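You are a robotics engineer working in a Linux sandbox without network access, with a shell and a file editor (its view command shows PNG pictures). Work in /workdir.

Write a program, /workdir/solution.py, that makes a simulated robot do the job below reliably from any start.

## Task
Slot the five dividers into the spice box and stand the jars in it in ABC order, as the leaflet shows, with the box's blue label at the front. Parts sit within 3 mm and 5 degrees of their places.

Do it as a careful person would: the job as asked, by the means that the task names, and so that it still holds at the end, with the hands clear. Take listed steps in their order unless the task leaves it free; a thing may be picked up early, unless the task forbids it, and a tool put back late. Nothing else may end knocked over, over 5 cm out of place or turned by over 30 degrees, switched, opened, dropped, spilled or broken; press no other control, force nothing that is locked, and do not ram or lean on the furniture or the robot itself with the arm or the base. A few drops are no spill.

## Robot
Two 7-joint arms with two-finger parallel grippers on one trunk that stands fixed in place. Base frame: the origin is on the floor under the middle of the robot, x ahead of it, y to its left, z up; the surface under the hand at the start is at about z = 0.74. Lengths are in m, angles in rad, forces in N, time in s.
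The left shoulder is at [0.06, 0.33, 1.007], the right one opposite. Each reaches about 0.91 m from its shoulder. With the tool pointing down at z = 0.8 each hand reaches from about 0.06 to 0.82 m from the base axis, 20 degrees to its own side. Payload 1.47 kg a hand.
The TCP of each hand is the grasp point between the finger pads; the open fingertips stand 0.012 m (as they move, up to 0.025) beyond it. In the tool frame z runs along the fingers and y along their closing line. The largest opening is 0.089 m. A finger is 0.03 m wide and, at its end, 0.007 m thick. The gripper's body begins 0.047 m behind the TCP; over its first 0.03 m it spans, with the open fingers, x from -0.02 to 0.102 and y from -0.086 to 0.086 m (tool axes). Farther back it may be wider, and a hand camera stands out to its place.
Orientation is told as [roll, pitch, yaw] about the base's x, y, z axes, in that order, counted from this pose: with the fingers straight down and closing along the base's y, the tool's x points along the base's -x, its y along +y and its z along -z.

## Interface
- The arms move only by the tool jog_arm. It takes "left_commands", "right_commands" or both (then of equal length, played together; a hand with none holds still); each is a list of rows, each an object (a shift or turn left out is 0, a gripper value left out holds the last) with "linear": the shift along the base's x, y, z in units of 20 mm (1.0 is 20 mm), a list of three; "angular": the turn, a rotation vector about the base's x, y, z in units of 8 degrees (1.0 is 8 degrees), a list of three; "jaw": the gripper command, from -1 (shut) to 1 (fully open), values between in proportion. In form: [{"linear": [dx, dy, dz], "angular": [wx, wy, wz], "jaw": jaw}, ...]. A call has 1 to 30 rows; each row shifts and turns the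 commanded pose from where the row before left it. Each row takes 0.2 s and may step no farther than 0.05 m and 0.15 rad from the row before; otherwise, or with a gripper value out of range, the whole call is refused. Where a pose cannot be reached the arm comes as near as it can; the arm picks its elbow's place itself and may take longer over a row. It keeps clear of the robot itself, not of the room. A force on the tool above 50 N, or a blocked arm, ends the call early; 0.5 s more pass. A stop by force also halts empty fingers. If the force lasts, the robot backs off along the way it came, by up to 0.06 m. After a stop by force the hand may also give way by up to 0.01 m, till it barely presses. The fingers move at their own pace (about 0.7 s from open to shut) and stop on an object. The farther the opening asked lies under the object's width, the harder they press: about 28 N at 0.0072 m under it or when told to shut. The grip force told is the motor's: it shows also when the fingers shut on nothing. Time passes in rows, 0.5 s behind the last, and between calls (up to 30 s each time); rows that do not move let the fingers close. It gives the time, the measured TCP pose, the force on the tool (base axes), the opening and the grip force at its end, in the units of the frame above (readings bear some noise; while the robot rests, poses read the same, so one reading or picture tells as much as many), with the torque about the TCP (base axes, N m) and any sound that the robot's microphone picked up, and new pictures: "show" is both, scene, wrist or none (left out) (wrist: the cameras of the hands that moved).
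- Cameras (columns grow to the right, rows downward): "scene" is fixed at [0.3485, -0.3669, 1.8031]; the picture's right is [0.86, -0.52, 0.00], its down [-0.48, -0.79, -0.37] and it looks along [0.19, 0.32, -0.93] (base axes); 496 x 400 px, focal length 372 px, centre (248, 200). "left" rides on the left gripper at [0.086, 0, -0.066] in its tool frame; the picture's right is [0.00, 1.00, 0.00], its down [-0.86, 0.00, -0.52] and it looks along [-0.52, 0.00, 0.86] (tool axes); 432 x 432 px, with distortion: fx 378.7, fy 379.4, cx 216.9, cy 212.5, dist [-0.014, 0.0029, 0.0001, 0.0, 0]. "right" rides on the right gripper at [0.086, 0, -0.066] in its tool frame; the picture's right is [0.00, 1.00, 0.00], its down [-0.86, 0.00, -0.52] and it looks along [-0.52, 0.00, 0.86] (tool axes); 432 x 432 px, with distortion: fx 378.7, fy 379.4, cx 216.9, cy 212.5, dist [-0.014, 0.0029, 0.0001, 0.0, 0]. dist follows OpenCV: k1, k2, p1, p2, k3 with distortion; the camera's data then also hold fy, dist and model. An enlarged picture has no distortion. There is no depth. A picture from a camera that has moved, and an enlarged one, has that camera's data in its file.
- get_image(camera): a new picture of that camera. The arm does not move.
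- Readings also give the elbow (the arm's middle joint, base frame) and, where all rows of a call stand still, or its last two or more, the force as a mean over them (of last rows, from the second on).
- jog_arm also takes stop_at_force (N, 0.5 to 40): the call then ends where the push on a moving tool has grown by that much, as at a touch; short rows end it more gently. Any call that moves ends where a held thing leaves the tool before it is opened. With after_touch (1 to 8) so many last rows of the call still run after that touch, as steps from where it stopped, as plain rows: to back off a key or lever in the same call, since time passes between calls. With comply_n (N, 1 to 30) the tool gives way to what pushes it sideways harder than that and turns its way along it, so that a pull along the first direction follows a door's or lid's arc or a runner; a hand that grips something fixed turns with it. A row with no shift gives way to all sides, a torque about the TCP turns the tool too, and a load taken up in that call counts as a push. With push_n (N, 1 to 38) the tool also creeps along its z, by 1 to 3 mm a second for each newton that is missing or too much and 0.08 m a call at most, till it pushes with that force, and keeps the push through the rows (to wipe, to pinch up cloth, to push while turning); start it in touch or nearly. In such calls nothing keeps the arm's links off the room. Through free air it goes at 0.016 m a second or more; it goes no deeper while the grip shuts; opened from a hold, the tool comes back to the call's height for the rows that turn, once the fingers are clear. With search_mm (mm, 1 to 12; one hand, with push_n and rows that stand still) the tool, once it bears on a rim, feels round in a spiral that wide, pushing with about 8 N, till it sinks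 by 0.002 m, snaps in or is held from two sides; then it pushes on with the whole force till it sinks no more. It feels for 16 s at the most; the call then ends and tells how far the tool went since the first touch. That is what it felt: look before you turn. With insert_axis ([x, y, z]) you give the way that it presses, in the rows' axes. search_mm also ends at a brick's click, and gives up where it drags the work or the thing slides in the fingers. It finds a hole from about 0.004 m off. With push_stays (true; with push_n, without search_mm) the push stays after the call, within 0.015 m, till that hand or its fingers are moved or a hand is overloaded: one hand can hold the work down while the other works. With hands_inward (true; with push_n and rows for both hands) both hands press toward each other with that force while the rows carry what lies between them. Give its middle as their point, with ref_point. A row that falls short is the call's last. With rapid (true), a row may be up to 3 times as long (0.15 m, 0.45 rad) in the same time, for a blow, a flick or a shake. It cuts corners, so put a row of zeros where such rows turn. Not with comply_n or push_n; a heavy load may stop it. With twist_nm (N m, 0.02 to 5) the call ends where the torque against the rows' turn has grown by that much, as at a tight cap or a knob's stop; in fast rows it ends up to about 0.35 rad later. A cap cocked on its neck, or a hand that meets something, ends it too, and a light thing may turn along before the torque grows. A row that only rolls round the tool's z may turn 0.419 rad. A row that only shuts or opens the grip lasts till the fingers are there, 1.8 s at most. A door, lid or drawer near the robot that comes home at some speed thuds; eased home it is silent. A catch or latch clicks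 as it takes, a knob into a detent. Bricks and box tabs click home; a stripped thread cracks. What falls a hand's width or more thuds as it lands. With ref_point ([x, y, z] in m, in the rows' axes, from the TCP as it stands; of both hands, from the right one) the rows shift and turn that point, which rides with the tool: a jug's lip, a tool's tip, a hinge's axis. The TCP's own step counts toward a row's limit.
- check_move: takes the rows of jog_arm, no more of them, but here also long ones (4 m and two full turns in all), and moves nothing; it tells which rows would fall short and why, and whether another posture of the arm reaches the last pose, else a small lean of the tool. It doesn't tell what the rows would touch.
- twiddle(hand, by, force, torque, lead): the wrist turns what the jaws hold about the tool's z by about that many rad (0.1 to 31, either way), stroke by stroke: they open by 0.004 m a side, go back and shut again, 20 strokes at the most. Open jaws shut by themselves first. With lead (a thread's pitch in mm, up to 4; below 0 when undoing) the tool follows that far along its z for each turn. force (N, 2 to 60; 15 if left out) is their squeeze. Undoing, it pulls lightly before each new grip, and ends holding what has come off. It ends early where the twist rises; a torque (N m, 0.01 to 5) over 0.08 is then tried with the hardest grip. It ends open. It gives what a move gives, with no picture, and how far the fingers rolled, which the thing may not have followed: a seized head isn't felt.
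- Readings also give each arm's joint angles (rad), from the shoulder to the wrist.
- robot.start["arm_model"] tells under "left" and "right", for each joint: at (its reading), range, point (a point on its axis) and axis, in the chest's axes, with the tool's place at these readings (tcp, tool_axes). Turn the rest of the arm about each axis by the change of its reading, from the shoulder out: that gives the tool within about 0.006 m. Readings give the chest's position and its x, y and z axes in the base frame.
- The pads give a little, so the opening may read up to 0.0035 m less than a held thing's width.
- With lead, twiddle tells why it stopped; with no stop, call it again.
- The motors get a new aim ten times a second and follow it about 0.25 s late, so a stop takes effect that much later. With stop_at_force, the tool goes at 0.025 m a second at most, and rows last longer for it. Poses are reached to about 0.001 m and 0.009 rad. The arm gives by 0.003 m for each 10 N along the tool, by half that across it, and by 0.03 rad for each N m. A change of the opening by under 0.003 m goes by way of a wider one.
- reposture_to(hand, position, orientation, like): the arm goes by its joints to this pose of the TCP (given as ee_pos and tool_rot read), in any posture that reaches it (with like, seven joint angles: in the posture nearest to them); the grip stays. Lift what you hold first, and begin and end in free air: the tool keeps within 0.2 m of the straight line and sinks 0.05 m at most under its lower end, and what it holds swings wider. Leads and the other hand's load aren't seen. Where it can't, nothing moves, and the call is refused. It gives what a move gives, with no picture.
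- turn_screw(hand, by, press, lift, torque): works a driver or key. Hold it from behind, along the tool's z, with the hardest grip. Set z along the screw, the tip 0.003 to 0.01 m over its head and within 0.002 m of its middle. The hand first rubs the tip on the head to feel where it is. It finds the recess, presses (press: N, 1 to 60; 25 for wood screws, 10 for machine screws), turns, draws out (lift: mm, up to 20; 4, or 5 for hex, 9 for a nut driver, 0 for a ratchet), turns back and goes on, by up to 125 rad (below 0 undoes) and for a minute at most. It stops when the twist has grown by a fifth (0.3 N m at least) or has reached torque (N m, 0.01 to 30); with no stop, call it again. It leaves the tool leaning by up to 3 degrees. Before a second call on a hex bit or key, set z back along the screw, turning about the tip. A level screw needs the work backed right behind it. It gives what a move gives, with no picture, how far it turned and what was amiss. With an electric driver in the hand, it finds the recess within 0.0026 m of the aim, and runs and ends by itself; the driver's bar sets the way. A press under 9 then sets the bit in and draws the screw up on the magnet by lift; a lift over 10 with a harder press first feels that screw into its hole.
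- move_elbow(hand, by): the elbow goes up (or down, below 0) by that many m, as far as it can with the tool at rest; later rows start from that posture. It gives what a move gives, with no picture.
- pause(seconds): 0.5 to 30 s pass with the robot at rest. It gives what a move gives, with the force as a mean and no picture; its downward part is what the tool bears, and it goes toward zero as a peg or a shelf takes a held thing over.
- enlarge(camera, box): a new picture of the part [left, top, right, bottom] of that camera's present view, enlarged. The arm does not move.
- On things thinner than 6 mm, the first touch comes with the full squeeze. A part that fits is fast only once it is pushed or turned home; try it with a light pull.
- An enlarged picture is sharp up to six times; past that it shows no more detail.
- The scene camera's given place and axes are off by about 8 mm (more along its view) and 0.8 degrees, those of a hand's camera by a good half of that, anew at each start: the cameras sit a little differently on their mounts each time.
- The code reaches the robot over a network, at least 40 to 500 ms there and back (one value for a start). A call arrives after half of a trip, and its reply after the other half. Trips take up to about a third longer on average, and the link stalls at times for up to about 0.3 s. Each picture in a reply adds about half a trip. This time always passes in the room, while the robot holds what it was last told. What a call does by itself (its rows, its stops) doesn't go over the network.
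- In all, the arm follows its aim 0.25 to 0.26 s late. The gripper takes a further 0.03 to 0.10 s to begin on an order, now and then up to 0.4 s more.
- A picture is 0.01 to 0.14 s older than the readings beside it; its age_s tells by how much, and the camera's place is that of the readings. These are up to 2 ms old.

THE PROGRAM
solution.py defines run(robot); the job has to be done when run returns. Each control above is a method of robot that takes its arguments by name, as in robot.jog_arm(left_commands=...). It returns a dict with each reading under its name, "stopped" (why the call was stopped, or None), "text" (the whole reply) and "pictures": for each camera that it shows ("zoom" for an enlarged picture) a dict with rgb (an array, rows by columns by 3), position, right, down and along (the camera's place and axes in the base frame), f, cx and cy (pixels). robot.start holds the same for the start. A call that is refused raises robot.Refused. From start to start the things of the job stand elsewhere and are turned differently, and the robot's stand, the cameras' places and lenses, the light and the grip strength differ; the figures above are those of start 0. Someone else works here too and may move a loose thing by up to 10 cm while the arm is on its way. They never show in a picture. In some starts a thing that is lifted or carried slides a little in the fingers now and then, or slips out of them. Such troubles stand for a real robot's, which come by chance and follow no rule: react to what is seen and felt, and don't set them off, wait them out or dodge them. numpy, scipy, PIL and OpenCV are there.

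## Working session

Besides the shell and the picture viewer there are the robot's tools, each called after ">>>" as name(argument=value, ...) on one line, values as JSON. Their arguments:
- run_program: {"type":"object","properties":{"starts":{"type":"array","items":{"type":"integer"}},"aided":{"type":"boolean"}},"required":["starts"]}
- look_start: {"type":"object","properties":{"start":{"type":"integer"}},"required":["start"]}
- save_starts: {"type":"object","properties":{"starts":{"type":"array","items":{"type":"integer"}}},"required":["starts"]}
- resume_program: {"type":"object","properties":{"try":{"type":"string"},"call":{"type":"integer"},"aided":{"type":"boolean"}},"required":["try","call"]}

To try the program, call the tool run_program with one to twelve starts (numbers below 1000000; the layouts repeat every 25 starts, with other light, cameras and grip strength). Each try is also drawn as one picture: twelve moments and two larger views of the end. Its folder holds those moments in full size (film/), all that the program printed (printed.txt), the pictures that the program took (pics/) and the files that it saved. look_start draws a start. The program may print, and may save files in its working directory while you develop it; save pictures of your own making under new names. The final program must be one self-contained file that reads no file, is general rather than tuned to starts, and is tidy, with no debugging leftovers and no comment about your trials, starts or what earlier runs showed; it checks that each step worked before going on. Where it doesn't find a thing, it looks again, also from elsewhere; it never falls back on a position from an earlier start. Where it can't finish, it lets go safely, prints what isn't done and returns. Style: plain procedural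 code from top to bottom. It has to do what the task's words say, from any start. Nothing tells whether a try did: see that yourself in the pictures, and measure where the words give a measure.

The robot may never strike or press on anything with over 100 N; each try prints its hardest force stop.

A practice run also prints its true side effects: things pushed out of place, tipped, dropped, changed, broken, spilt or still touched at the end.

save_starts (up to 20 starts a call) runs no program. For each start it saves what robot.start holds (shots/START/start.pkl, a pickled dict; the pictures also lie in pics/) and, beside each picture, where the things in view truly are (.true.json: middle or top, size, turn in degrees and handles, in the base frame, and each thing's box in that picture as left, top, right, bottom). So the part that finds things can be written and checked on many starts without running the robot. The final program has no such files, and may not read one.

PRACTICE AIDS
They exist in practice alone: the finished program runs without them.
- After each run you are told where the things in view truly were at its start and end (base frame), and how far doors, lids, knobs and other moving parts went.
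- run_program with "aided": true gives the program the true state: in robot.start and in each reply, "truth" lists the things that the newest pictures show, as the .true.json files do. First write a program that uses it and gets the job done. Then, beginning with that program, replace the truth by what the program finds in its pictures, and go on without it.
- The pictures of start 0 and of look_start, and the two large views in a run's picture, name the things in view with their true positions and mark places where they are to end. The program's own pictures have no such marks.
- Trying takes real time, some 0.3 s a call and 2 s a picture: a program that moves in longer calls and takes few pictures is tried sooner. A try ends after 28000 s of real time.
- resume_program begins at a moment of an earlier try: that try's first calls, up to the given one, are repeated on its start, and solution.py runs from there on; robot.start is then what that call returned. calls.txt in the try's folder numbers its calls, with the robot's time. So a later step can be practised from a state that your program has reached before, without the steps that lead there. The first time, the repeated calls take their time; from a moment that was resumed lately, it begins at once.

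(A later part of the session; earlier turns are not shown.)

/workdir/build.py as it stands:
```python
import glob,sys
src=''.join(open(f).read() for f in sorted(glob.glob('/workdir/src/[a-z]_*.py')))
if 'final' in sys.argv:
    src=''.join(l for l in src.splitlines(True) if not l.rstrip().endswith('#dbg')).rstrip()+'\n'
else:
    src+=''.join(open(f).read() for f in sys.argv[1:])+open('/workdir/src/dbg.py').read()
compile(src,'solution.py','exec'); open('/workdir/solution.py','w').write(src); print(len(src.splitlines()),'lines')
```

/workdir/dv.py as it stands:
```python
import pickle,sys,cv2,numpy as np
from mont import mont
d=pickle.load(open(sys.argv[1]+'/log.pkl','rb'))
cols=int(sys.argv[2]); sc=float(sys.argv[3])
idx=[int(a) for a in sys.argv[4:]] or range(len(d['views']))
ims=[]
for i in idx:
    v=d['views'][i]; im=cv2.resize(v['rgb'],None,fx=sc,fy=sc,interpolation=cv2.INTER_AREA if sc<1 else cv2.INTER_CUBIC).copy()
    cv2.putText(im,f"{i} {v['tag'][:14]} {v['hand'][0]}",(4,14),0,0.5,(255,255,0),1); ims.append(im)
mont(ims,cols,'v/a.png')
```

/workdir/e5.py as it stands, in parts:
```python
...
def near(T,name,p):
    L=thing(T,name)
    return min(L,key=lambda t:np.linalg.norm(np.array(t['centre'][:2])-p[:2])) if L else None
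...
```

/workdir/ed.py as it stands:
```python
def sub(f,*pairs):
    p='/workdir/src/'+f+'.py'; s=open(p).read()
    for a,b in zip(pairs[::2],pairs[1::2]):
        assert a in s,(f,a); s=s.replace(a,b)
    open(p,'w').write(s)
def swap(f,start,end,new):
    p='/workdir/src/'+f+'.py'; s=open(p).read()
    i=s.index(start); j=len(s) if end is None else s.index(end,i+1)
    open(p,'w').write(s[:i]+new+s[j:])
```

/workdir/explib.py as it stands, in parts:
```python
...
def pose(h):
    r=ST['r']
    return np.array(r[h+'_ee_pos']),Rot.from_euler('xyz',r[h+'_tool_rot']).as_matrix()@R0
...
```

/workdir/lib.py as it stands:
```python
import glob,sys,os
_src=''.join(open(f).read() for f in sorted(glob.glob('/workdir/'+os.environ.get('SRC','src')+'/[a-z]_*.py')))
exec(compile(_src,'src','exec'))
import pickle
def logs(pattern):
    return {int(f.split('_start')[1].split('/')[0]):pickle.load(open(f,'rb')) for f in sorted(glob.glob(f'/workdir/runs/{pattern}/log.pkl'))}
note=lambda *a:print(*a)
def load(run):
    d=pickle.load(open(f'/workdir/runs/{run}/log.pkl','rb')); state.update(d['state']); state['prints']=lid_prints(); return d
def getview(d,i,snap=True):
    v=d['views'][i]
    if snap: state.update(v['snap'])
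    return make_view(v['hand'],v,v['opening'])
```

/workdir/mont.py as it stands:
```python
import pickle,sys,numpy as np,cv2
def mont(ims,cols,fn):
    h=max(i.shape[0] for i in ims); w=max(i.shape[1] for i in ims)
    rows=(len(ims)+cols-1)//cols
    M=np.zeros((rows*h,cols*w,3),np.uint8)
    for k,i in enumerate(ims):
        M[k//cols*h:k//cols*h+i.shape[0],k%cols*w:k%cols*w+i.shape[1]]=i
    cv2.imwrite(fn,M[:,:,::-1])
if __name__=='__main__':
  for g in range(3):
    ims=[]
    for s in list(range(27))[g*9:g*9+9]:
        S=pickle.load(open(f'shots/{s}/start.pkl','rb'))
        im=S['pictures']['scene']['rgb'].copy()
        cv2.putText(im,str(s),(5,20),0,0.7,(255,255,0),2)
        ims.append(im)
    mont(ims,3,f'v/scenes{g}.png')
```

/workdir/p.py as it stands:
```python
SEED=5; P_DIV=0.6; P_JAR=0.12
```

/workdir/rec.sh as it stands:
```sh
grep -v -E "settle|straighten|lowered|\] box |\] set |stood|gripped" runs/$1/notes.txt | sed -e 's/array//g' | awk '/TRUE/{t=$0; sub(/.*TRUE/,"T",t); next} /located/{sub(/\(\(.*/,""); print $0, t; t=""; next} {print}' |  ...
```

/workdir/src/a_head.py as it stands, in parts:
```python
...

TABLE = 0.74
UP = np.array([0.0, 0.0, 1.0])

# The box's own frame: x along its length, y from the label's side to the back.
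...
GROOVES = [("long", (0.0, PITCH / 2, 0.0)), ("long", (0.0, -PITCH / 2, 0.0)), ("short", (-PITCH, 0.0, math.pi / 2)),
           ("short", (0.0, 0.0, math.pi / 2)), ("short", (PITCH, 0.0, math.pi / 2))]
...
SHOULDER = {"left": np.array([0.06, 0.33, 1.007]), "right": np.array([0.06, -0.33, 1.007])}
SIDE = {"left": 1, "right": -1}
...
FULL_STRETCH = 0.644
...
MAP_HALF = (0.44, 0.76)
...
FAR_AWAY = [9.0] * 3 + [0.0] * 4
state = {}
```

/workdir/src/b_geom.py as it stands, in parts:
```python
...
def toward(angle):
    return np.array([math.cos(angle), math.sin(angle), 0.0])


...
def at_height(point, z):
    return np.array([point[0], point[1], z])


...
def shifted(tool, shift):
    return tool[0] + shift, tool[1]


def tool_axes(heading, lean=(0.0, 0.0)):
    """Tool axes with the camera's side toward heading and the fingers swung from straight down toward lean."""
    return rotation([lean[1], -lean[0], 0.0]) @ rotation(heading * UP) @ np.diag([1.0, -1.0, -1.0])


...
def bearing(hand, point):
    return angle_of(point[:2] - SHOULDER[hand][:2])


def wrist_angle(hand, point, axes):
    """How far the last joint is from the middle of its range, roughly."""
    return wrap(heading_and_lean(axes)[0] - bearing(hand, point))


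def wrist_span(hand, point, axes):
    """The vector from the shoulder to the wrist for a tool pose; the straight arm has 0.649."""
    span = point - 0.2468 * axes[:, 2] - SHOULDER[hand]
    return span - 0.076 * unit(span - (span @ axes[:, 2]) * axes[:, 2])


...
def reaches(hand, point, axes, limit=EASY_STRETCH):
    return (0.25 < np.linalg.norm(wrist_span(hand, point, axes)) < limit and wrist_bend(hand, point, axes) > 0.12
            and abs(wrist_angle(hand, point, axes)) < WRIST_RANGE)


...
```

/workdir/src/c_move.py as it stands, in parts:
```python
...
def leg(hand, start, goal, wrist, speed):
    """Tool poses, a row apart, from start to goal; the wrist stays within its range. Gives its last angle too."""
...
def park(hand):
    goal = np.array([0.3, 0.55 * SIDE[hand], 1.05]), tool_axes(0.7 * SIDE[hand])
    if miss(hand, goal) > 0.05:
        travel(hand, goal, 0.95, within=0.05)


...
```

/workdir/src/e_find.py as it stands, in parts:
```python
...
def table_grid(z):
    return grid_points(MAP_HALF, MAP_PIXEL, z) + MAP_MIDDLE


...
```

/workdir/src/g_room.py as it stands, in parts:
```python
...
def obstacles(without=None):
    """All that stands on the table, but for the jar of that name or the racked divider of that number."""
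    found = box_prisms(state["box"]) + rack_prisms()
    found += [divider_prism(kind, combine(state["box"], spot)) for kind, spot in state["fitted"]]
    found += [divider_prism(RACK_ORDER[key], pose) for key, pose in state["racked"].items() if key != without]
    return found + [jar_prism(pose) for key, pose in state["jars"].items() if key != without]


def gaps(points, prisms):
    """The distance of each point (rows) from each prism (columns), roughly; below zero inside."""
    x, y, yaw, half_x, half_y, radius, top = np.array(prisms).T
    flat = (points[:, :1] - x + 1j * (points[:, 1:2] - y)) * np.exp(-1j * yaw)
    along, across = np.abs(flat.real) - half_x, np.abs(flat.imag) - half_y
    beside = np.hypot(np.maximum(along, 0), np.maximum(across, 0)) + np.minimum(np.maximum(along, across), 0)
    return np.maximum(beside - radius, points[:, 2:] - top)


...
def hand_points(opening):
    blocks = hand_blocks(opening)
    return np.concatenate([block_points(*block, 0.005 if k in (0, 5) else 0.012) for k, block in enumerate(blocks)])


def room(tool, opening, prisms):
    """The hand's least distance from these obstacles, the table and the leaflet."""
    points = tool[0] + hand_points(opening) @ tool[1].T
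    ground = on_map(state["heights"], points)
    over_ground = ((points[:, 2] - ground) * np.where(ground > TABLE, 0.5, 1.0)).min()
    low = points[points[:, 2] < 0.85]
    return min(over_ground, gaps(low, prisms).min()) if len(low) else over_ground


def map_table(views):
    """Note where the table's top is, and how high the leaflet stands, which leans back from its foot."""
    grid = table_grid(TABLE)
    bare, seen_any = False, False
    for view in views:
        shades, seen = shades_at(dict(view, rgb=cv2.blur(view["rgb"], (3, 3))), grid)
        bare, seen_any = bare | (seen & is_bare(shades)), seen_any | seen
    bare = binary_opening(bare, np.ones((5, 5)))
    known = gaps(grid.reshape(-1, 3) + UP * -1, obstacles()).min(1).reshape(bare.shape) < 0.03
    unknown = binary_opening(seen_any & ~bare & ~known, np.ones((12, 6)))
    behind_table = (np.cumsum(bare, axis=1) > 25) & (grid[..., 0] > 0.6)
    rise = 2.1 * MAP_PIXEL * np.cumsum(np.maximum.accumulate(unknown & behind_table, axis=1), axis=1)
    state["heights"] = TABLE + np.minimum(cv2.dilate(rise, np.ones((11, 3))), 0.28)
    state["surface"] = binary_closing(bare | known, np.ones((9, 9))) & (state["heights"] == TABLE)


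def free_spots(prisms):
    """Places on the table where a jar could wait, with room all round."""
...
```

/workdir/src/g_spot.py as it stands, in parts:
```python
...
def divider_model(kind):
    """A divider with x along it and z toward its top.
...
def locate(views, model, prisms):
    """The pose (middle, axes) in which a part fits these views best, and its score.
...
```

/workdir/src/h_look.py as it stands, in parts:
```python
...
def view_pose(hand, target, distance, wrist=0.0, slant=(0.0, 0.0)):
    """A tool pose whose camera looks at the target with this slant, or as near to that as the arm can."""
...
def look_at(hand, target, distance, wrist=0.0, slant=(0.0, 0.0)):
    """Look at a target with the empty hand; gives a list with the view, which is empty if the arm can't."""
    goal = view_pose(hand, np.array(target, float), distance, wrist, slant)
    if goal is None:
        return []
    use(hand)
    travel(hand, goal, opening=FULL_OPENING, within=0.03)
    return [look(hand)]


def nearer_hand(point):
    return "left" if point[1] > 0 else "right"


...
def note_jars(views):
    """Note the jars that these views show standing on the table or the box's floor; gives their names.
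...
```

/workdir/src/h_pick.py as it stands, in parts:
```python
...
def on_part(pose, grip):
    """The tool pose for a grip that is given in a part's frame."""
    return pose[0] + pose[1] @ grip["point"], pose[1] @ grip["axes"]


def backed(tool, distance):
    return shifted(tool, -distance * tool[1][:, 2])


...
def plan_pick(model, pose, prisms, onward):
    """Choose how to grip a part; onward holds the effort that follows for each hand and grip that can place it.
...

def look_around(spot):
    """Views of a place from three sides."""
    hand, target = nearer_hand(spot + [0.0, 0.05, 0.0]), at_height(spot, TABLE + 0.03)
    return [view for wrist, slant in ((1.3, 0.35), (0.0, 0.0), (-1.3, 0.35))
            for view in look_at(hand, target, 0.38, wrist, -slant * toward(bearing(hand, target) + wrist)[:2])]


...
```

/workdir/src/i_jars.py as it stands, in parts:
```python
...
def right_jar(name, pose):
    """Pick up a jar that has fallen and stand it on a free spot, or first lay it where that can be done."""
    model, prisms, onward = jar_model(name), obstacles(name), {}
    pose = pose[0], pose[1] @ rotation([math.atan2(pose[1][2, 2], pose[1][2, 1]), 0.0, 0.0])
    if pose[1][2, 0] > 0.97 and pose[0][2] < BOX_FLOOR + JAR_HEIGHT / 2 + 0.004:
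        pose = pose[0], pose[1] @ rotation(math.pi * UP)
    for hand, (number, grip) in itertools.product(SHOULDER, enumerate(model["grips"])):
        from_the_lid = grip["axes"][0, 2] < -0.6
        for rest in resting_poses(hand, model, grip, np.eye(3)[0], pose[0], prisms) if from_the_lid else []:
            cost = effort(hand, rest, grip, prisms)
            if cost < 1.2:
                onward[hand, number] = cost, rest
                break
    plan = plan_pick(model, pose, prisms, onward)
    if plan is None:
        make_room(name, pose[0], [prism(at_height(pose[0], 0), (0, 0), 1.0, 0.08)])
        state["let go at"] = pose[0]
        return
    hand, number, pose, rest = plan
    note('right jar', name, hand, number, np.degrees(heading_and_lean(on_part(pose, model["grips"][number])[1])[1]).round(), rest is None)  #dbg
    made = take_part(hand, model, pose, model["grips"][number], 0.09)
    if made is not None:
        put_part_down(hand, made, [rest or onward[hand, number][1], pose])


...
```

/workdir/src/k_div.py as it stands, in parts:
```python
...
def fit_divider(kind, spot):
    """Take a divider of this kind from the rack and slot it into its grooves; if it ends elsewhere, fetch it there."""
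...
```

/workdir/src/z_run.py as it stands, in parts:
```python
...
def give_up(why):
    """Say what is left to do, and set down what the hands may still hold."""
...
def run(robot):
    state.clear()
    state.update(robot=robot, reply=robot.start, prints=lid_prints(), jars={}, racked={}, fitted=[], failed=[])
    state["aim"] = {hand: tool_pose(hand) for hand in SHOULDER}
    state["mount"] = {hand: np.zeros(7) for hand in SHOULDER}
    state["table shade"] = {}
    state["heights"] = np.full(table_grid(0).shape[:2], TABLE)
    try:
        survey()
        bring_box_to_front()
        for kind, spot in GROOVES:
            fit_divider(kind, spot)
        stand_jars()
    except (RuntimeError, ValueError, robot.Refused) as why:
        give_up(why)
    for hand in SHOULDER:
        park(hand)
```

```bash
cd /workdir && grep -n -E "mace|final" runs/028_start406/notes.txt | cut -c1-170 | head -30; python dv.py runs/028_start406 3 1 170 171 172 173 224 225
```

```text
8:[91 c36 v15] jars {'ginger': [0.463, -0.03, -0.122], 'dill': [0.641, 0.055, -1.946], 'thyme': [0.474, 0.057, -1.811], 'pepper': [0.718, 0.079, -2.013], 'salt': [0.632, 
304:[1278 c601 v142] take mace left [ 0.728  0.334 -0.644] -82.0 0.0 {'mace': 0.77} [ 0.5 -0.1 -2. ]
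313:[1304 c616 v144] stood mace True [ 0.2 -0.3] -0.2
380:[1551 c742 v169] make room mace right [ 0.58  -0.04  -1.577]
381:[1554 c744 v170] take mace right [ 0.425 -0.139 -1.577] 45.0 0.0 {'chilli': 0.88, 'ginger': 0.9} False
383:[1570 c752 v174] located mace jar [ 0.42 -0.14  0.  ] 0.44 (array([ 0.426, -0.129,  0.863]), array([ 1.  , -0.06,  0.02]))
387:[1594 c760 v177] located mace jar [ 0.38 -0.2   0.  ] 0.49 (array([ 0.424, -0.126,  0.869]), array([ 1., -0.,  0.]))
389:[1616 c767 v180] located mace jar [0.38 0.   0.  ] 0.38 (array([ 0.425, -0.124,  0.869]), array([1.  , 0.01, 0.04]))
391:[1643 c774 v183] located mace jar [ 0.43 -0.12  0.87] 0.45 (array([ 0.424, -0.124,  0.87 ]), array([1.  , 0.03, 0.04]))
393:[1664 c780 v186] located mace jar [ 0.58 -0.2   0.  ] 0.28 (array([ 0.422, -0.14 ,  0.825]), array([-0.89, -0.37,  0.26]))
395:[1687 c787 v189] located mace jar [0.58 0.   0.  ] 0.23 (array([ 0.507, -0.118,  0.831]), array([-0.95,  0.29,  0.11]))
397:[1712 c794 v192] located mace jar [ 0.38 -0.4   0.  ] 0.29 (array([ 0.48 , -0.223,  0.837]), array([-0.93,  0.02,  0.37]))
399:[1733 c800 v195] located mace jar [ 0.58 -0.4   0.  ] 0.17 (array([ 0.656, -0.492,  0.791]), array([-0.99, -0.1 ,  0.13]))
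401:[1754 c807 v198] located mace jar [0.38 0.2  0.  ] 0.21 (array([0.368, 0.011, 0.828]), array([-0.91,  0.21, -0.35]))
405:[1781 c816 v201] located mace jar [ 0.78 -0.2   0.  ] 0.27 (array([ 0.871, -0.238,  0.811]), array([0.15, 0.96, 0.24]))
407:[1803 c823 v204] located mace jar [0.58 0.2  0.  ] 0.27 (array([0.513, 0.028, 0.832]), array([ 0.89, -0.12, -0.43]))
409:[1818 c829 v207] located mace jar [0.78 0.   0.  ] 0.29 (array([0.899, 0.048, 0.882]), array([0.61, 0.59, 0.53]))
411:[1832 c835 v210] located mace jar [0.9  0.05 0.88] 0.26 (array([0.894, 0.073, 0.889]), array([-0.57, -0.65, -0.5 ]))
413:[1852 c842 v213] located mace jar [ 0.78 -0.4   0.  ] 0.27 (array([ 0.866, -0.287,  0.847]), array([-0.81, -0.46, -0.37]))
415:[1871 c848 v216] located mace jar [ 0.38 -0.6   0.  ] 0.18 (array([ 0.554, -0.513,  0.77 ]), array([ 0.08,  0.78, -0.62]))
417:[1891 c854 v219] located mace jar [ 0.58 -0.6   0.  ] 0.18 (array([ 0.674, -0.486,  0.784]), array([-0.83, -0.56, -0.05]))
419:[1909 c861 v222] located mace jar [0.78 0.2  0.  ] 0.15 (array([0.899, 0.062, 0.88 ]), array([ 0.22,  0.9 , -0.38]))
420:[1909 c861 v222] right jar mace right 1 [ 0. -0.] True
421:[1925 c864 v223]   hover mace jar 0.43 -0.8
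427:[1934 c870 v224] LOST mace jar 0.0 [0.00074074 0.00066212 0.06784436]
429:[1952 c880 v228] located mace jar [ 0.42 -0.13  0.  ] 0.41 (array([ 0.423, -0.125,  0.87 ]), array([ 1.  , -0.04,  0.06]))
433:[1975 c888 v231] located mace jar [ 0.38 -0.2   0.  ] 0.48 (array([ 0.424, -0.123,  0.868]), array([ 1.  ,  0.04, -0.01]))
435:[1998 c895 v234] located mace jar [0.38 0.   0.  ] 0.38 (array([ 0.425, -0.132,  0.854]), array([0.97, 0.23, 0.1 ]))
437:[2024 c902 v237] located mace jar [ 0.42 -0.13  0.85] 0.44 (array([ 0.425, -0.125,  0.869]), array([ 1.  , -0.05, -0.02]))
439:[2044 c908 v240] located mace jar [ 0.58 -0.2   0.  ] 0.27 (array([ 0.439, -0.145,  0.853]), array([-0.9 , -0.44,  0.01]))
```

View /workdir/v/a.png

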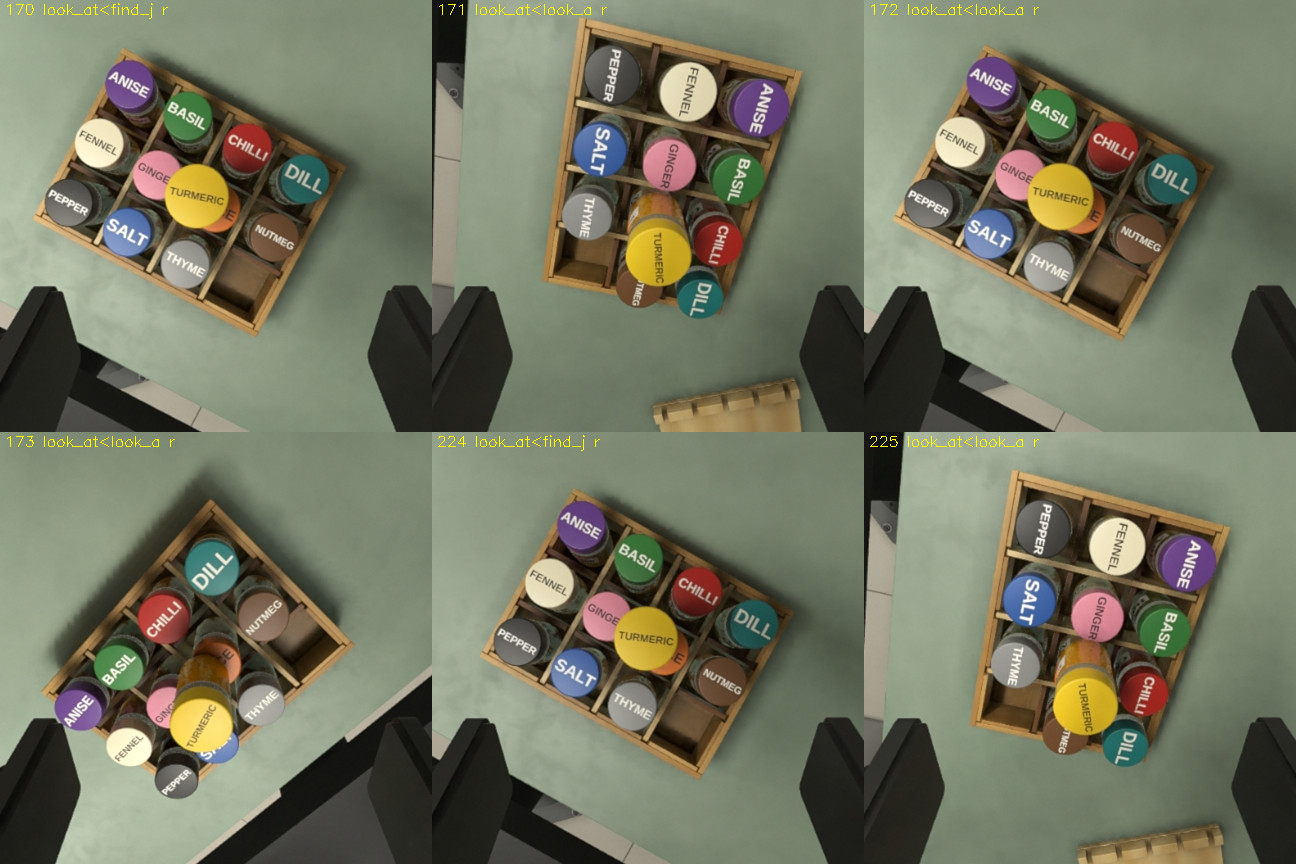

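```bash
cd /workdir && python dv.py runs/031_start421 3 1 30 31 32; cat > t38.py <<'E'
from lib import *
import lib
np.set_printoptions(suppress=True,linewidth=200,precision=3)
d=load('031_start421'); vs=[getview(d,i) for i in (30,31,32)]
m=divider_model('long'); pr=obstacles(1); pose,s=locate(vs,m,pr); print(pose,s)
for hand in SHOULDER:
  for n,g in enumerate(m['grips']):
    for T in m['turns']:
        tool=on_part((pose[0],pose[1]@T),g); tilt=math.acos(-tool[1][2,2])
        ok=all(reaches(hand,*t,FULL_STRETCH) for t in [tool, backed(tool, 0.07), shifted(tool, 0.09 * UP)])
        if tilt<1.0 and ok:
            fr=min(room(backed(tool,x),g['opening'],pr) for x in (0,0.03,0.07)); fg=room(tool,g['opening'],[FAR_AWAY])
            if fr>-0.008: print(hand,n,g['along'],g['width'],round(np.degrees(tilt)),'room',round(1000*fr,1),'ground',round(1000*fg,1))
E
python t38.py
```

```text
(array([ 0.492, -0.122,  0.755]), array([[ 0.822, -0.371,  0.431],
       [ 0.569,  0.536, -0.623],
       [-0.   ,  0.758,  0.652]])) 0.9549590021417341
right 0 0.0 0.005 49 room -6.6 ground 0.7
right 1 0.0 0.005 49 room -6.6 ground 0.7
right 2 0.0 0.005 51 room -7.9 ground -1.4
right 3 0.0 0.005 51 room -4.9 ground -1.4
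right 4 0.0 0.005 54 room -8.0 ground -2.7
right 5 0.0 0.005 54 room -6.6 ground -2.7
right 6 0.0 0.005 51 room -4.9 ground -1.4
right 7 0.0 0.005 51 room -7.9 ground -1.4
right 8 0.0 0.04 41 room -5.0 ground -4.7
right 10 0.0 0.04 42 room -7.0 ground -7.0
right 12 0.0 0.04 42 room -7.0 ground -7.0
right 14 0.03 0.005 49 room -6.6 ground 0.7
right 15 0.03 0.005 49 room -5.3 ground 0.7
right 16 0.03 0.005 51 room -7.8 ground -1.4
right 17 0.03 0.005 51 room -6.7 ground -1.4
right 19 0.03 0.005 54 room -7.8 ground -2.7
right 20 0.03 0.005 51 room -6.2 ground -1.4
right 21 0.03 0.005 51 room -6.0 ground -1.4
right 28 -0.03 0.04 41 room -4.9 ground -4.7
right 30 -0.03 0.04 42 room -7.0 ground -7.0
right 32 -0.03 0.04 42 room -7.0 ground -7.0
right 34 0.06 0.005 49 room -6.9 ground 0.7
right 35 0.06 0.005 49 room -7.6 ground 0.7
right 36 0.06 0.005 51 room -6.8 ground -1.4
right 37 0.06 0.005 51 room -5.9 ground -1.4
right 39 0.06 0.005 54 room -7.6 ground -2.7
right 40 0.06 0.005 51 room -6.9 ground -1.4
right 41 0.06 0.005 51 room -7.5 ground -1.4
right 48 -0.06 0.04 41 room -4.7 ground -4.7
right 50 -0.06 0.04 42 room -7.0 ground -7.0
right 52 -0.06 0.04 42 room -7.0 ground -7.0
right 54 0.10450000000000001 0.005 49 room -1.9 ground 0.7
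right 55 0.10450000000000001 0.005 49 room -2.0 ground 0.7
right 57 0.10450000000000001 0.005 51 room -1.4 ground -1.4
right 59 0.10450000000000001 0.005 54 room -2.7 ground -2.7
right 60 0.10450000000000001 0.005 51 room -5.6 ground -1.4
right 61 0.10450000000000001 0.005 51 room -5.7 ground -1.4
right 62 0.10450000000000001 0.04 41 room -4.9 ground -4.7
right 64 0.10450000000000001 0.04 42 room -7.0 ground -7.0
right 66 0.10450000000000001 0.04 42 room -7.0 ground -7.0
right 68 -0.10450000000000001 0.04 41 room -4.7 ground -4.7
right 70 -0.10450000000000001 0.04 42 room -7.0 ground -7.0
right 72 -0.10450000000000001 0.04 42 room -7.0 ground -7.0
right 74 0.11850000000000001 0.005 49 room -1.2 ground 0.7
right 75 0.11850000000000001 0.005 49 room -1.4 ground 0.7
right 77 0.11850000000000001 0.005 51 room -1.4 ground -1.4
right 79 0.11850000000000001 0.005 54 room -2.7 ground -2.7
right 80 0.11850000000000001 0.005 51 room -5.1 ground -1.4
right 81 0.11850000000000001 0.005 51 room -2.4 ground -1.4
right 82 0.11850000000000001 0.04 41 room -4.7 ground -4.7
right 84 0.11850000000000001 0.04 42 room -7.0 ground -7.0
right 86 0.11850000000000001 0.04 42 room -7.0 ground -7.0
right 88 -0.11850000000000001 0.04 41 room -4.7 ground -4.7
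right 90 -0.11850000000000001 0.04 42 room -7.0 ground -7.0
```

View /workdir/v/a.png

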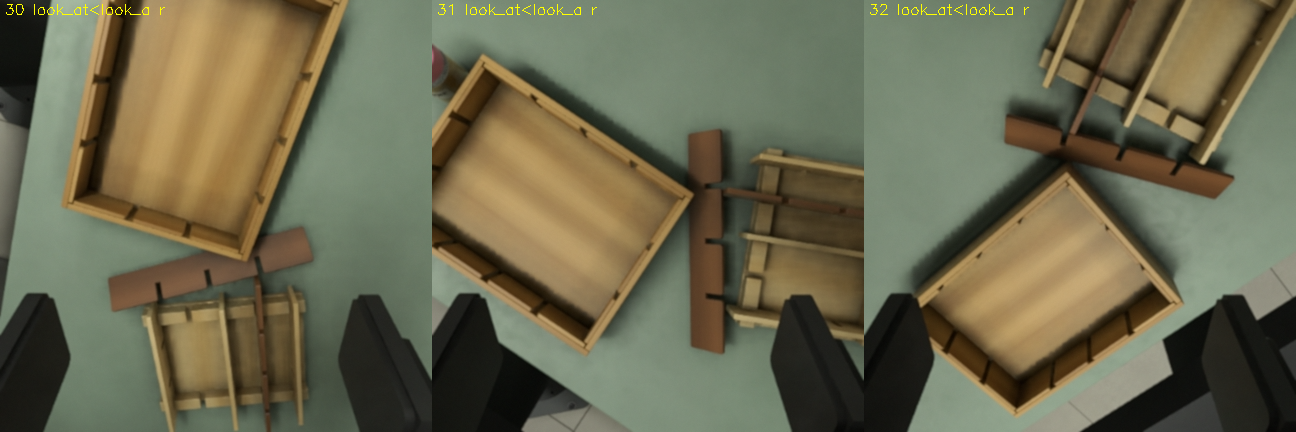

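```bash
cd /workdir && PYTHONPATH=/workdir python - <<'E'
from ed import *
sub('g_room','''    """Note where the table's top is, and how high the leaflet stands, which leans back from its foot."""
''','''    """Note where the table's top is and how high the leaflet stands; beside the table there may be walls."""
''','''    state["surface"] = binary_closing(bare | known, np.ones((9, 9))) & (state["heights"] == TABLE)
''','''    state["surface"] = binary_closing(bare | known, np.ones((9, 9))) & (state["heights"] == TABLE)
    right, left = state["sides"] = grid[state["surface"].sum(1) > 20, 0, 1][[0, -1]]
    state["heights"][(grid[..., 1] < right - 0.03) | (grid[..., 1] > left + 0.03)] = WALL_HEIGHT
''',"the table and the leaflet.","the table, the leaflet and the walls.",
'''def gaps(points''','''def thinner(prisms, by):
    """The same obstacles with the boards among them made smaller, so that the hand may brush those."""
    return [[*rest, radius or -by, top - by] for *rest, radius, top in prisms]


def gaps(points''')
sub('a_head','TABLE = 0.74\n','TABLE = 0.74\nWALL_HEIGHT = 2.0\n')
sub('h_look','''    goal = view_pose(hand, np.array(target, float), distance, wrist, slant)
''','''    right, left = state["sides"]
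    target = np.array([target[0], np.clip(target[1], right + 0.18, left - 0.18), target[2]])
    goal = view_pose(hand, target, distance, wrist, slant)
''')
sub('z_run','''    state["heights"] = np.full(table_grid(0).shape[:2], TABLE)
''','''    state["heights"] = np.full(table_grid(0).shape[:2], TABLE)
    state["sides"] = -MAP_HALF[1], MAP_HALF[1]
''')
sub('c_move','np.array([0.3, 0.55 * SIDE[hand], 1.05]), tool_axes(0.7 * SIDE[hand])','np.array([0.28, 0.51 * SIDE[hand], 1.05]), tool_axes(0.7 * SIDE[hand])')
sub('k_div','''    plan = plan_pick(model, pose, prisms, onward)
''','''    plan = plan_pick(model, pose, prisms, onward) or plan_pick(model, pose, thinner(prisms, 0.004), onward)
''')
swap('h_pick','def look_around',None,'''def look_around(spot, turn):
    """Views of a place from three sides."""
    hand, target = nearer_hand(spot + [0.0, 0.05, 0.0]), at_height(spot, TABLE + 0.03)
    return [view for wrist, slant in ((turn + 1.3, 0.35), (turn, 0.0), (turn - 1.3, 0.35))
            for view in look_at(hand, target, 0.38, wrist, -slant * toward(bearing(hand, target) + wrist)[:2])]


def find_part(model, key, near):
    """Search for a jar (key: its name) or a divider (key: its number), around this place first and then farther off.

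    Gives its pose; for a jar that is seen standing it notes that and gives None.
    """
    grid = [np.array([x, y, 0.0]) for x in (0.38, 0.58, 0.78) for y in np.linspace(-0.5, 0.5, 6)]
    grid.sort(key=lambda spot: np.linalg.norm(spot[:2] - near[:2]))
    best, sure = (0.0, None), model["sure"]
    for spot in [at_height(near, 0.0)] + grid:
        for turn in (0.0, 0.6):
            views = look_around(spot, turn)
            if key in note_jars(views):
                return None
            pose, score = locate(views, model, obstacles(key)) if len(views) > 1 else (None, 0.0)
            note('located', model["name"], spot.round(2), round(score, 2), pose and (pose[0].round(3), pose[1][2].round(2)))  #dbg
            if score < sure - 0.25:
                break
            confirmed = min(score, best[0]) > sure - 0.15 and np.linalg.norm(pose[0] - best[1][0]) < 0.003
            best = max(best, (score, pose), key=lambda found: found[0])
            if confirmed or score > sure and np.linalg.norm(pose[0][:2] - spot[:2]) < 0.1:
                return best[1]
            spot = pose[0]
        if best[0] > sure:
            break
    if best[0] < sure - 0.2:
        raise RuntimeError(f"the {model['name']} was not found")
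    return best[1]


''')
E
cat mkexp.py; cat > t39.py <<'E'
from lib import *
d=load('031_start420'); getview(d,30); grid=table_grid(TABLE)
right, left = state["sides"] = grid[state["surface"].sum(1) > 20, 0, 1][[0, -1]]
state["heights"][(grid[..., 1] < right - 0.03) | (grid[..., 1] > left + 0.03)] = 2.0
print(state['sides']); hand='right'; goals=[]
P=np.array([0.28,-0.51,1.05]),tool_axes(-0.7); print('park',(P[0]+hand_points(0.089)@P[1].T)[:,1].min(),reaches(hand,*P),np.linalg.norm(wrist_span(hand,*P)))
for x in (0.3,0.38,0.58,0.78):
    t=np.array([x,right+0.18,0.77])
    for turn in (0,0.6):
        for w,s in ((turn+1.3,0.35),(turn,0),(turn-1.3,0.35)):
            g=view_pose(hand,t,0.38,w,-s*toward(bearing(hand,t)+w)[:2])
            if g is None: print('none',x,w)
            else: goals.append(g)
goals.append(P); worst=0
for a in goals:
    for b in goals:
        for p,A in leg(hand,a,b,wrist_angle(hand,*a),0.2)[0]: worst=min(worst,(p+hand_points(0.089)@A.T)[:,1].min())
print(worst)
E
python t39.py
```

```text
"""python mkexp.py RUN VIEW body.py : solution.py = debug build + state of that view's snapshot + body's exp()"""
import sys,pickle,base64,subprocess,zlib
d=pickle.load(open(f'/workdir/runs/{sys.argv[1]}/log.pkl','rb'))
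snap=dict(d['views'][int(sys.argv[2])]['snap']); snap.pop('dbg',None)
for k in ('heights','surface'): snap[k]=d['state'][k]
blob=base64.b64encode(zlib.compress(pickle.dumps(snap))).decode()
open('/tmp/exp_tail.py','w').write(f'''
import pickle,base64,zlib
def restore(robot):
    state.clear(); state.update(pickle.loads(zlib.decompress(base64.b64decode("{blob}"))))
    state.update(robot=robot,reply=robot.start,prints=lid_prints())
    if "left_ee_pos" not in robot.start: state["reply"]=robot.pause(seconds=0.5)
    state["aim"]={{h:tool_pose(h) for h in SHOULDER}}
'''+open(sys.argv[3]).read()+'''
def run(robot):
    restore(robot); exp()
''')
subprocess.run(['python','build.py','/tmp/exp_tail.py'],cwd='/workdir')
[-0.64   0.648]
park -0.5943898559671732 True 0.3568662522196707
-0.6336725420706377
```

```bash
cd /workdir && sed -n 82,88p runs/031_start420/calls.txt | cut -c1-150; sed -n 86,92p runs/031_start421/calls.txt | cut -c1-150; cat > e7.py <<'E'
def exp():
    grid=table_grid(TABLE)
    right, left = state["sides"] = grid[state["surface"].sum(1) > 20, 0, 1][[0, -1]]
    state["heights"][(grid[..., 1] < right - 0.03) | (grid[..., 1] > left + 0.03)] = 2.0
    try:
        fit_divider(*GROOVES[len(state["fitted"])])
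    except RuntimeError as why:
        give_up(why)
    for hand in SHOULDER: park(hand)
E
python mkexp.py 031_start420 25 e7.py
```

```text
82 203.6 s jog_arm
83 204.7 s jog_arm
84 205.9 s jog_arm
85 207.2 s jog_arm
86 210.4 s jog_arm
87 210.6 s get_image
88 214.3 s jog_arm
86 246.6 s jog_arm
87 248.0 s jog_arm
88 249.3 s jog_arm
89 250.8 s jog_arm
90 253.4 s jog_arm
91 253.8 s get_image
92 257.9 s jog_arm
1918 lines
```

>>> resume_program(try="031_start420", call=85)

```text
start 420: the program ran to its end; ended at 486 s after 98 calls; force stops 0; side effects: none; picture: runs/032_start420/film.png
truly, at the start (base frame, m): spice box middle [0.582, -0.004, 0.766], turned 178.0 degrees; long divider middle [0.664, -0.272, 0.766], turned -111.0 degrees; long divider middle [0.59, -0.243, 0.766], turned -111.0 degrees; short divider middle [0.553, -0.228, 0.766], turned -111.0 degrees; short divider middle [0.627, -0.257, 0.766], turned -111.0 degrees; short divider middle [0.702, -0.287, 0.766], turned -111.0 degrees; anise jar middle [0.643, 0.389, 0.779], turned -77.0 degrees; basil jar middle [0.799, 0.248, 0.779], turned -101.0 degrees; chilli jar middle [0.44, 0.351, 0.779], turned -127.0 degrees; dill jar middle [0.5, 0.159, 0.779], turned -78.0 degrees; fennel jar middle [0.706, 0.488, 0.779], turned -109.0 degrees; ginger jar middle [0.557, 0.239, 0.779], turned -86.0 degrees; mace jar middle [0.627, 0.492, 0.779], turned -126.0 degrees; nutmeg jar middle [0.453, 0.28, 0.779], turned -94.0 degrees; pepper jar middle [0.699, 0.179, 0.779], turned -96.0 degrees; salt jar middle [0.691, 0.275, 0.779], turned -105.0 degrees
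truly, at the end (base frame, m): spice box middle [0.43, -0.064, 0.766], turned -91.0 degrees; long divider middle [0.4, -0.064, 0.772], turned -91.0 degrees; long divider middle [0.459, -0.065, 0.772], turned -91.0 degrees; short divider middle [0.556, -0.229, 0.766], turned -112.0 degrees; short divider middle [0.632, -0.26, 0.766], turned -112.0 degrees; short divider middle [0.706, -0.29, 0.766], turned -112.0 degrees; anise jar middle [0.643, 0.389, 0.779], turned -77.0 degrees; basil jar middle [0.799, 0.248, 0.779], turned -101.0 degrees; chilli jar middle [0.44, 0.351, 0.779], turned -127.0 degrees; dill jar middle [0.5, 0.159, 0.779], turned -78.0 degrees; fennel jar middle [0.706, 0.488, 0.779], turned -109.0 degrees; ginger jar middle [0.557, 0.239, 0.779], turned -86.0 degrees; mace jar middle [0.627, 0.492, 0.779], turned -126.0 degrees; pepper jar middle [0.699, 0.179, 0.779], turned -96.0 degrees; salt jar middle [0.691, 0.275, 0.779], turned -105.0 degrees; thyme jar middle [0.53, 0.307, 0.779], turned -81.0 degrees
```

```bash
cd /workdir && sh rec.sh 032_start420; python mkexp.py 031_start421 30 e7.py
```

```text
[230 c12 v6] located long divider [ 0.66 -0.27  0.  ] 0.72  
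[253 c18 v9] located long divider [ 0.57 -0.2   0.78] 0.6  
[253 c18 v9] move divider left 0 0.0 [0. 0. 1.]  
[272 c21 v10]   hover long divider 0.45 -0.7
[285 c27 v11] LOST long divider 0.0122 [-0.00049672 -0.00044375  0.00127014]
[312 c38 v15] located long divider [ 0.56 -0.19  0.  ] 0.63  
[334 c44 v18] located long divider [ 0.57 -0.2   0.78] 0.63  
[334 c44 v18] move divider right 74 0.11850000000000001 [0. 0. 1.] rest 
[349 c47 v19]   hover long divider 0.51 -0.3
[358 c52 v20] NOT IN 0.0048 [ 0.6081 -0.0894  0.8836]
[371 c56 v20] put down [ 0.6 -0.4  1. ] 0.0048
[390 c66 v24] located long divider [ 0.6  -0.48  0.  ] 0.62  
[413 c72 v27] located long divider [ 0.5  -0.42  0.76] 0.8  
[413 c72 v27] move divider right 0 0.0 [0. 0. 1.]  
[424 c74 v28]   hover long divider 0.54 0.6
[480 c97 v30] pressed [-0.7 -0.8]
[486 c98 v30] real time 193
1918 lines
```

>>> resume_program(try="031_start421", call=89)

```text
start 421: the program ran to its end; ended at 461 s after 68 calls; force stops 0; side effects: none; picture: runs/033_start421/film.png
truly, at the start (base frame, m): spice box middle [0.64, 0.042, 0.766], turned -91.0 degrees; long divider middle [0.59, -0.212, 0.766], turned -65.0 degrees; long divider middle [0.517, -0.245, 0.766], turned -65.0 degrees; short divider middle [0.481, -0.262, 0.766], turned -65.0 degrees; short divider middle [0.553, -0.228, 0.766], turned -65.0 degrees; short divider middle [0.626, -0.195, 0.766], turned -65.0 degrees; anise jar middle [0.7, 0.386, 0.779], turned -103.0 degrees; basil jar middle [0.763, 0.289, 0.779], turned -91.0 degrees; chilli jar middle [0.609, 0.509, 0.779], turned -105.0 degrees; dill jar middle [0.683, 0.217, 0.779], turned -103.0 degrees; fennel jar middle [0.863, 0.379, 0.779], turned -35.0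 degrees; ginger jar middle [0.488, 0.147, 0.779], turned -74.0 degrees; mace jar middle [0.764, 0.46, 0.779], turned -106.0 degrees; nutmeg jar middle [0.61, 0.409, 0.779], turned -109.0 degrees; pepper jar middle [0.753, 0.22, 0.779], turned -117.0 degrees; salt jar middle [0.692, 0.305, 0.779], turned -128.0 degrees
truly, at the end (base frame, m): spice box middle [0.426, 0.041, 0.766], turned -90.0 degrees; long divider middle [0.591, -0.214, 0.766], turned -66.0 degrees; long divider middle [0.455, 0.042, 0.772], turned 90.0 degrees; short divider middle [0.481, -0.262, 0.766], turned -65.0 degrees; short divider middle [0.553, -0.228, 0.766], turned -65.0 degrees; short divider middle [0.626, -0.195, 0.766], turned -65.0 degrees; anise jar middle [0.7, 0.386, 0.779], turned -103.0 degrees; basil jar middle [0.763, 0.289, 0.779], turned -91.0 degrees; chilli jar middle [0.609, 0.509, 0.779], turned -105.0 degrees; dill jar middle [0.683, 0.217, 0.779], turned -103.0 degrees; fennel jar middle [0.863, 0.379, 0.779], turned -35.0 degrees; ginger jar middle [0.478, 0.203, 0.779], turned -72.0 degrees; mace jar middle [0.764, 0.46, 0.779], turned -106.0 degrees; nutmeg jar middle [0.61, 0.409, 0.779], turned -109.0 degrees; pepper jar middle [0.753, 0.22, 0.779], turned -117.0 degrees; salt jar middle [0.692, 0.305, 0.779], turned -128.0 degrees
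```

```bash
cd /workdir && sh rec.sh 033_start421; echo "SEED=7; P_DIV=0.55; P_JAR=0.25" > p.py && python build.py p.py x4.py
```

```text
[283 c14 v6] located long divider [ 0.52 -0.24  0.  ] 0.87  
[309 c20 v9] located long divider [ 0.49 -0.12  0.76] 0.96  
[309 c20 v9] move divider right 74 0.11850000000000001 [0. 0. 1.] rest 
[325 c22 v10]   hover long divider 0.36 1.5
[336 c28 v11] NOT IN 0.0052 [ 0.5988 -0.069   0.8556]
[351 c33 v11] put down [-0.1  1.2  0.6] 0.0047
[374 c43 v15] located long divider [ 0.6  -0.44  0.  ] 0.64  
[399 c49 v18] located long divider [ 0.48 -0.44  0.76] 0.79  
[399 c49 v18] move divider right 1 0.0 [0. 0. 1.]  
[412 c51 v19]   hover long divider 0.57 -0.8
[455 c67 v21] pressed [-0.9 -1. ]
[461 c68 v21] real time 151
1940 lines
```

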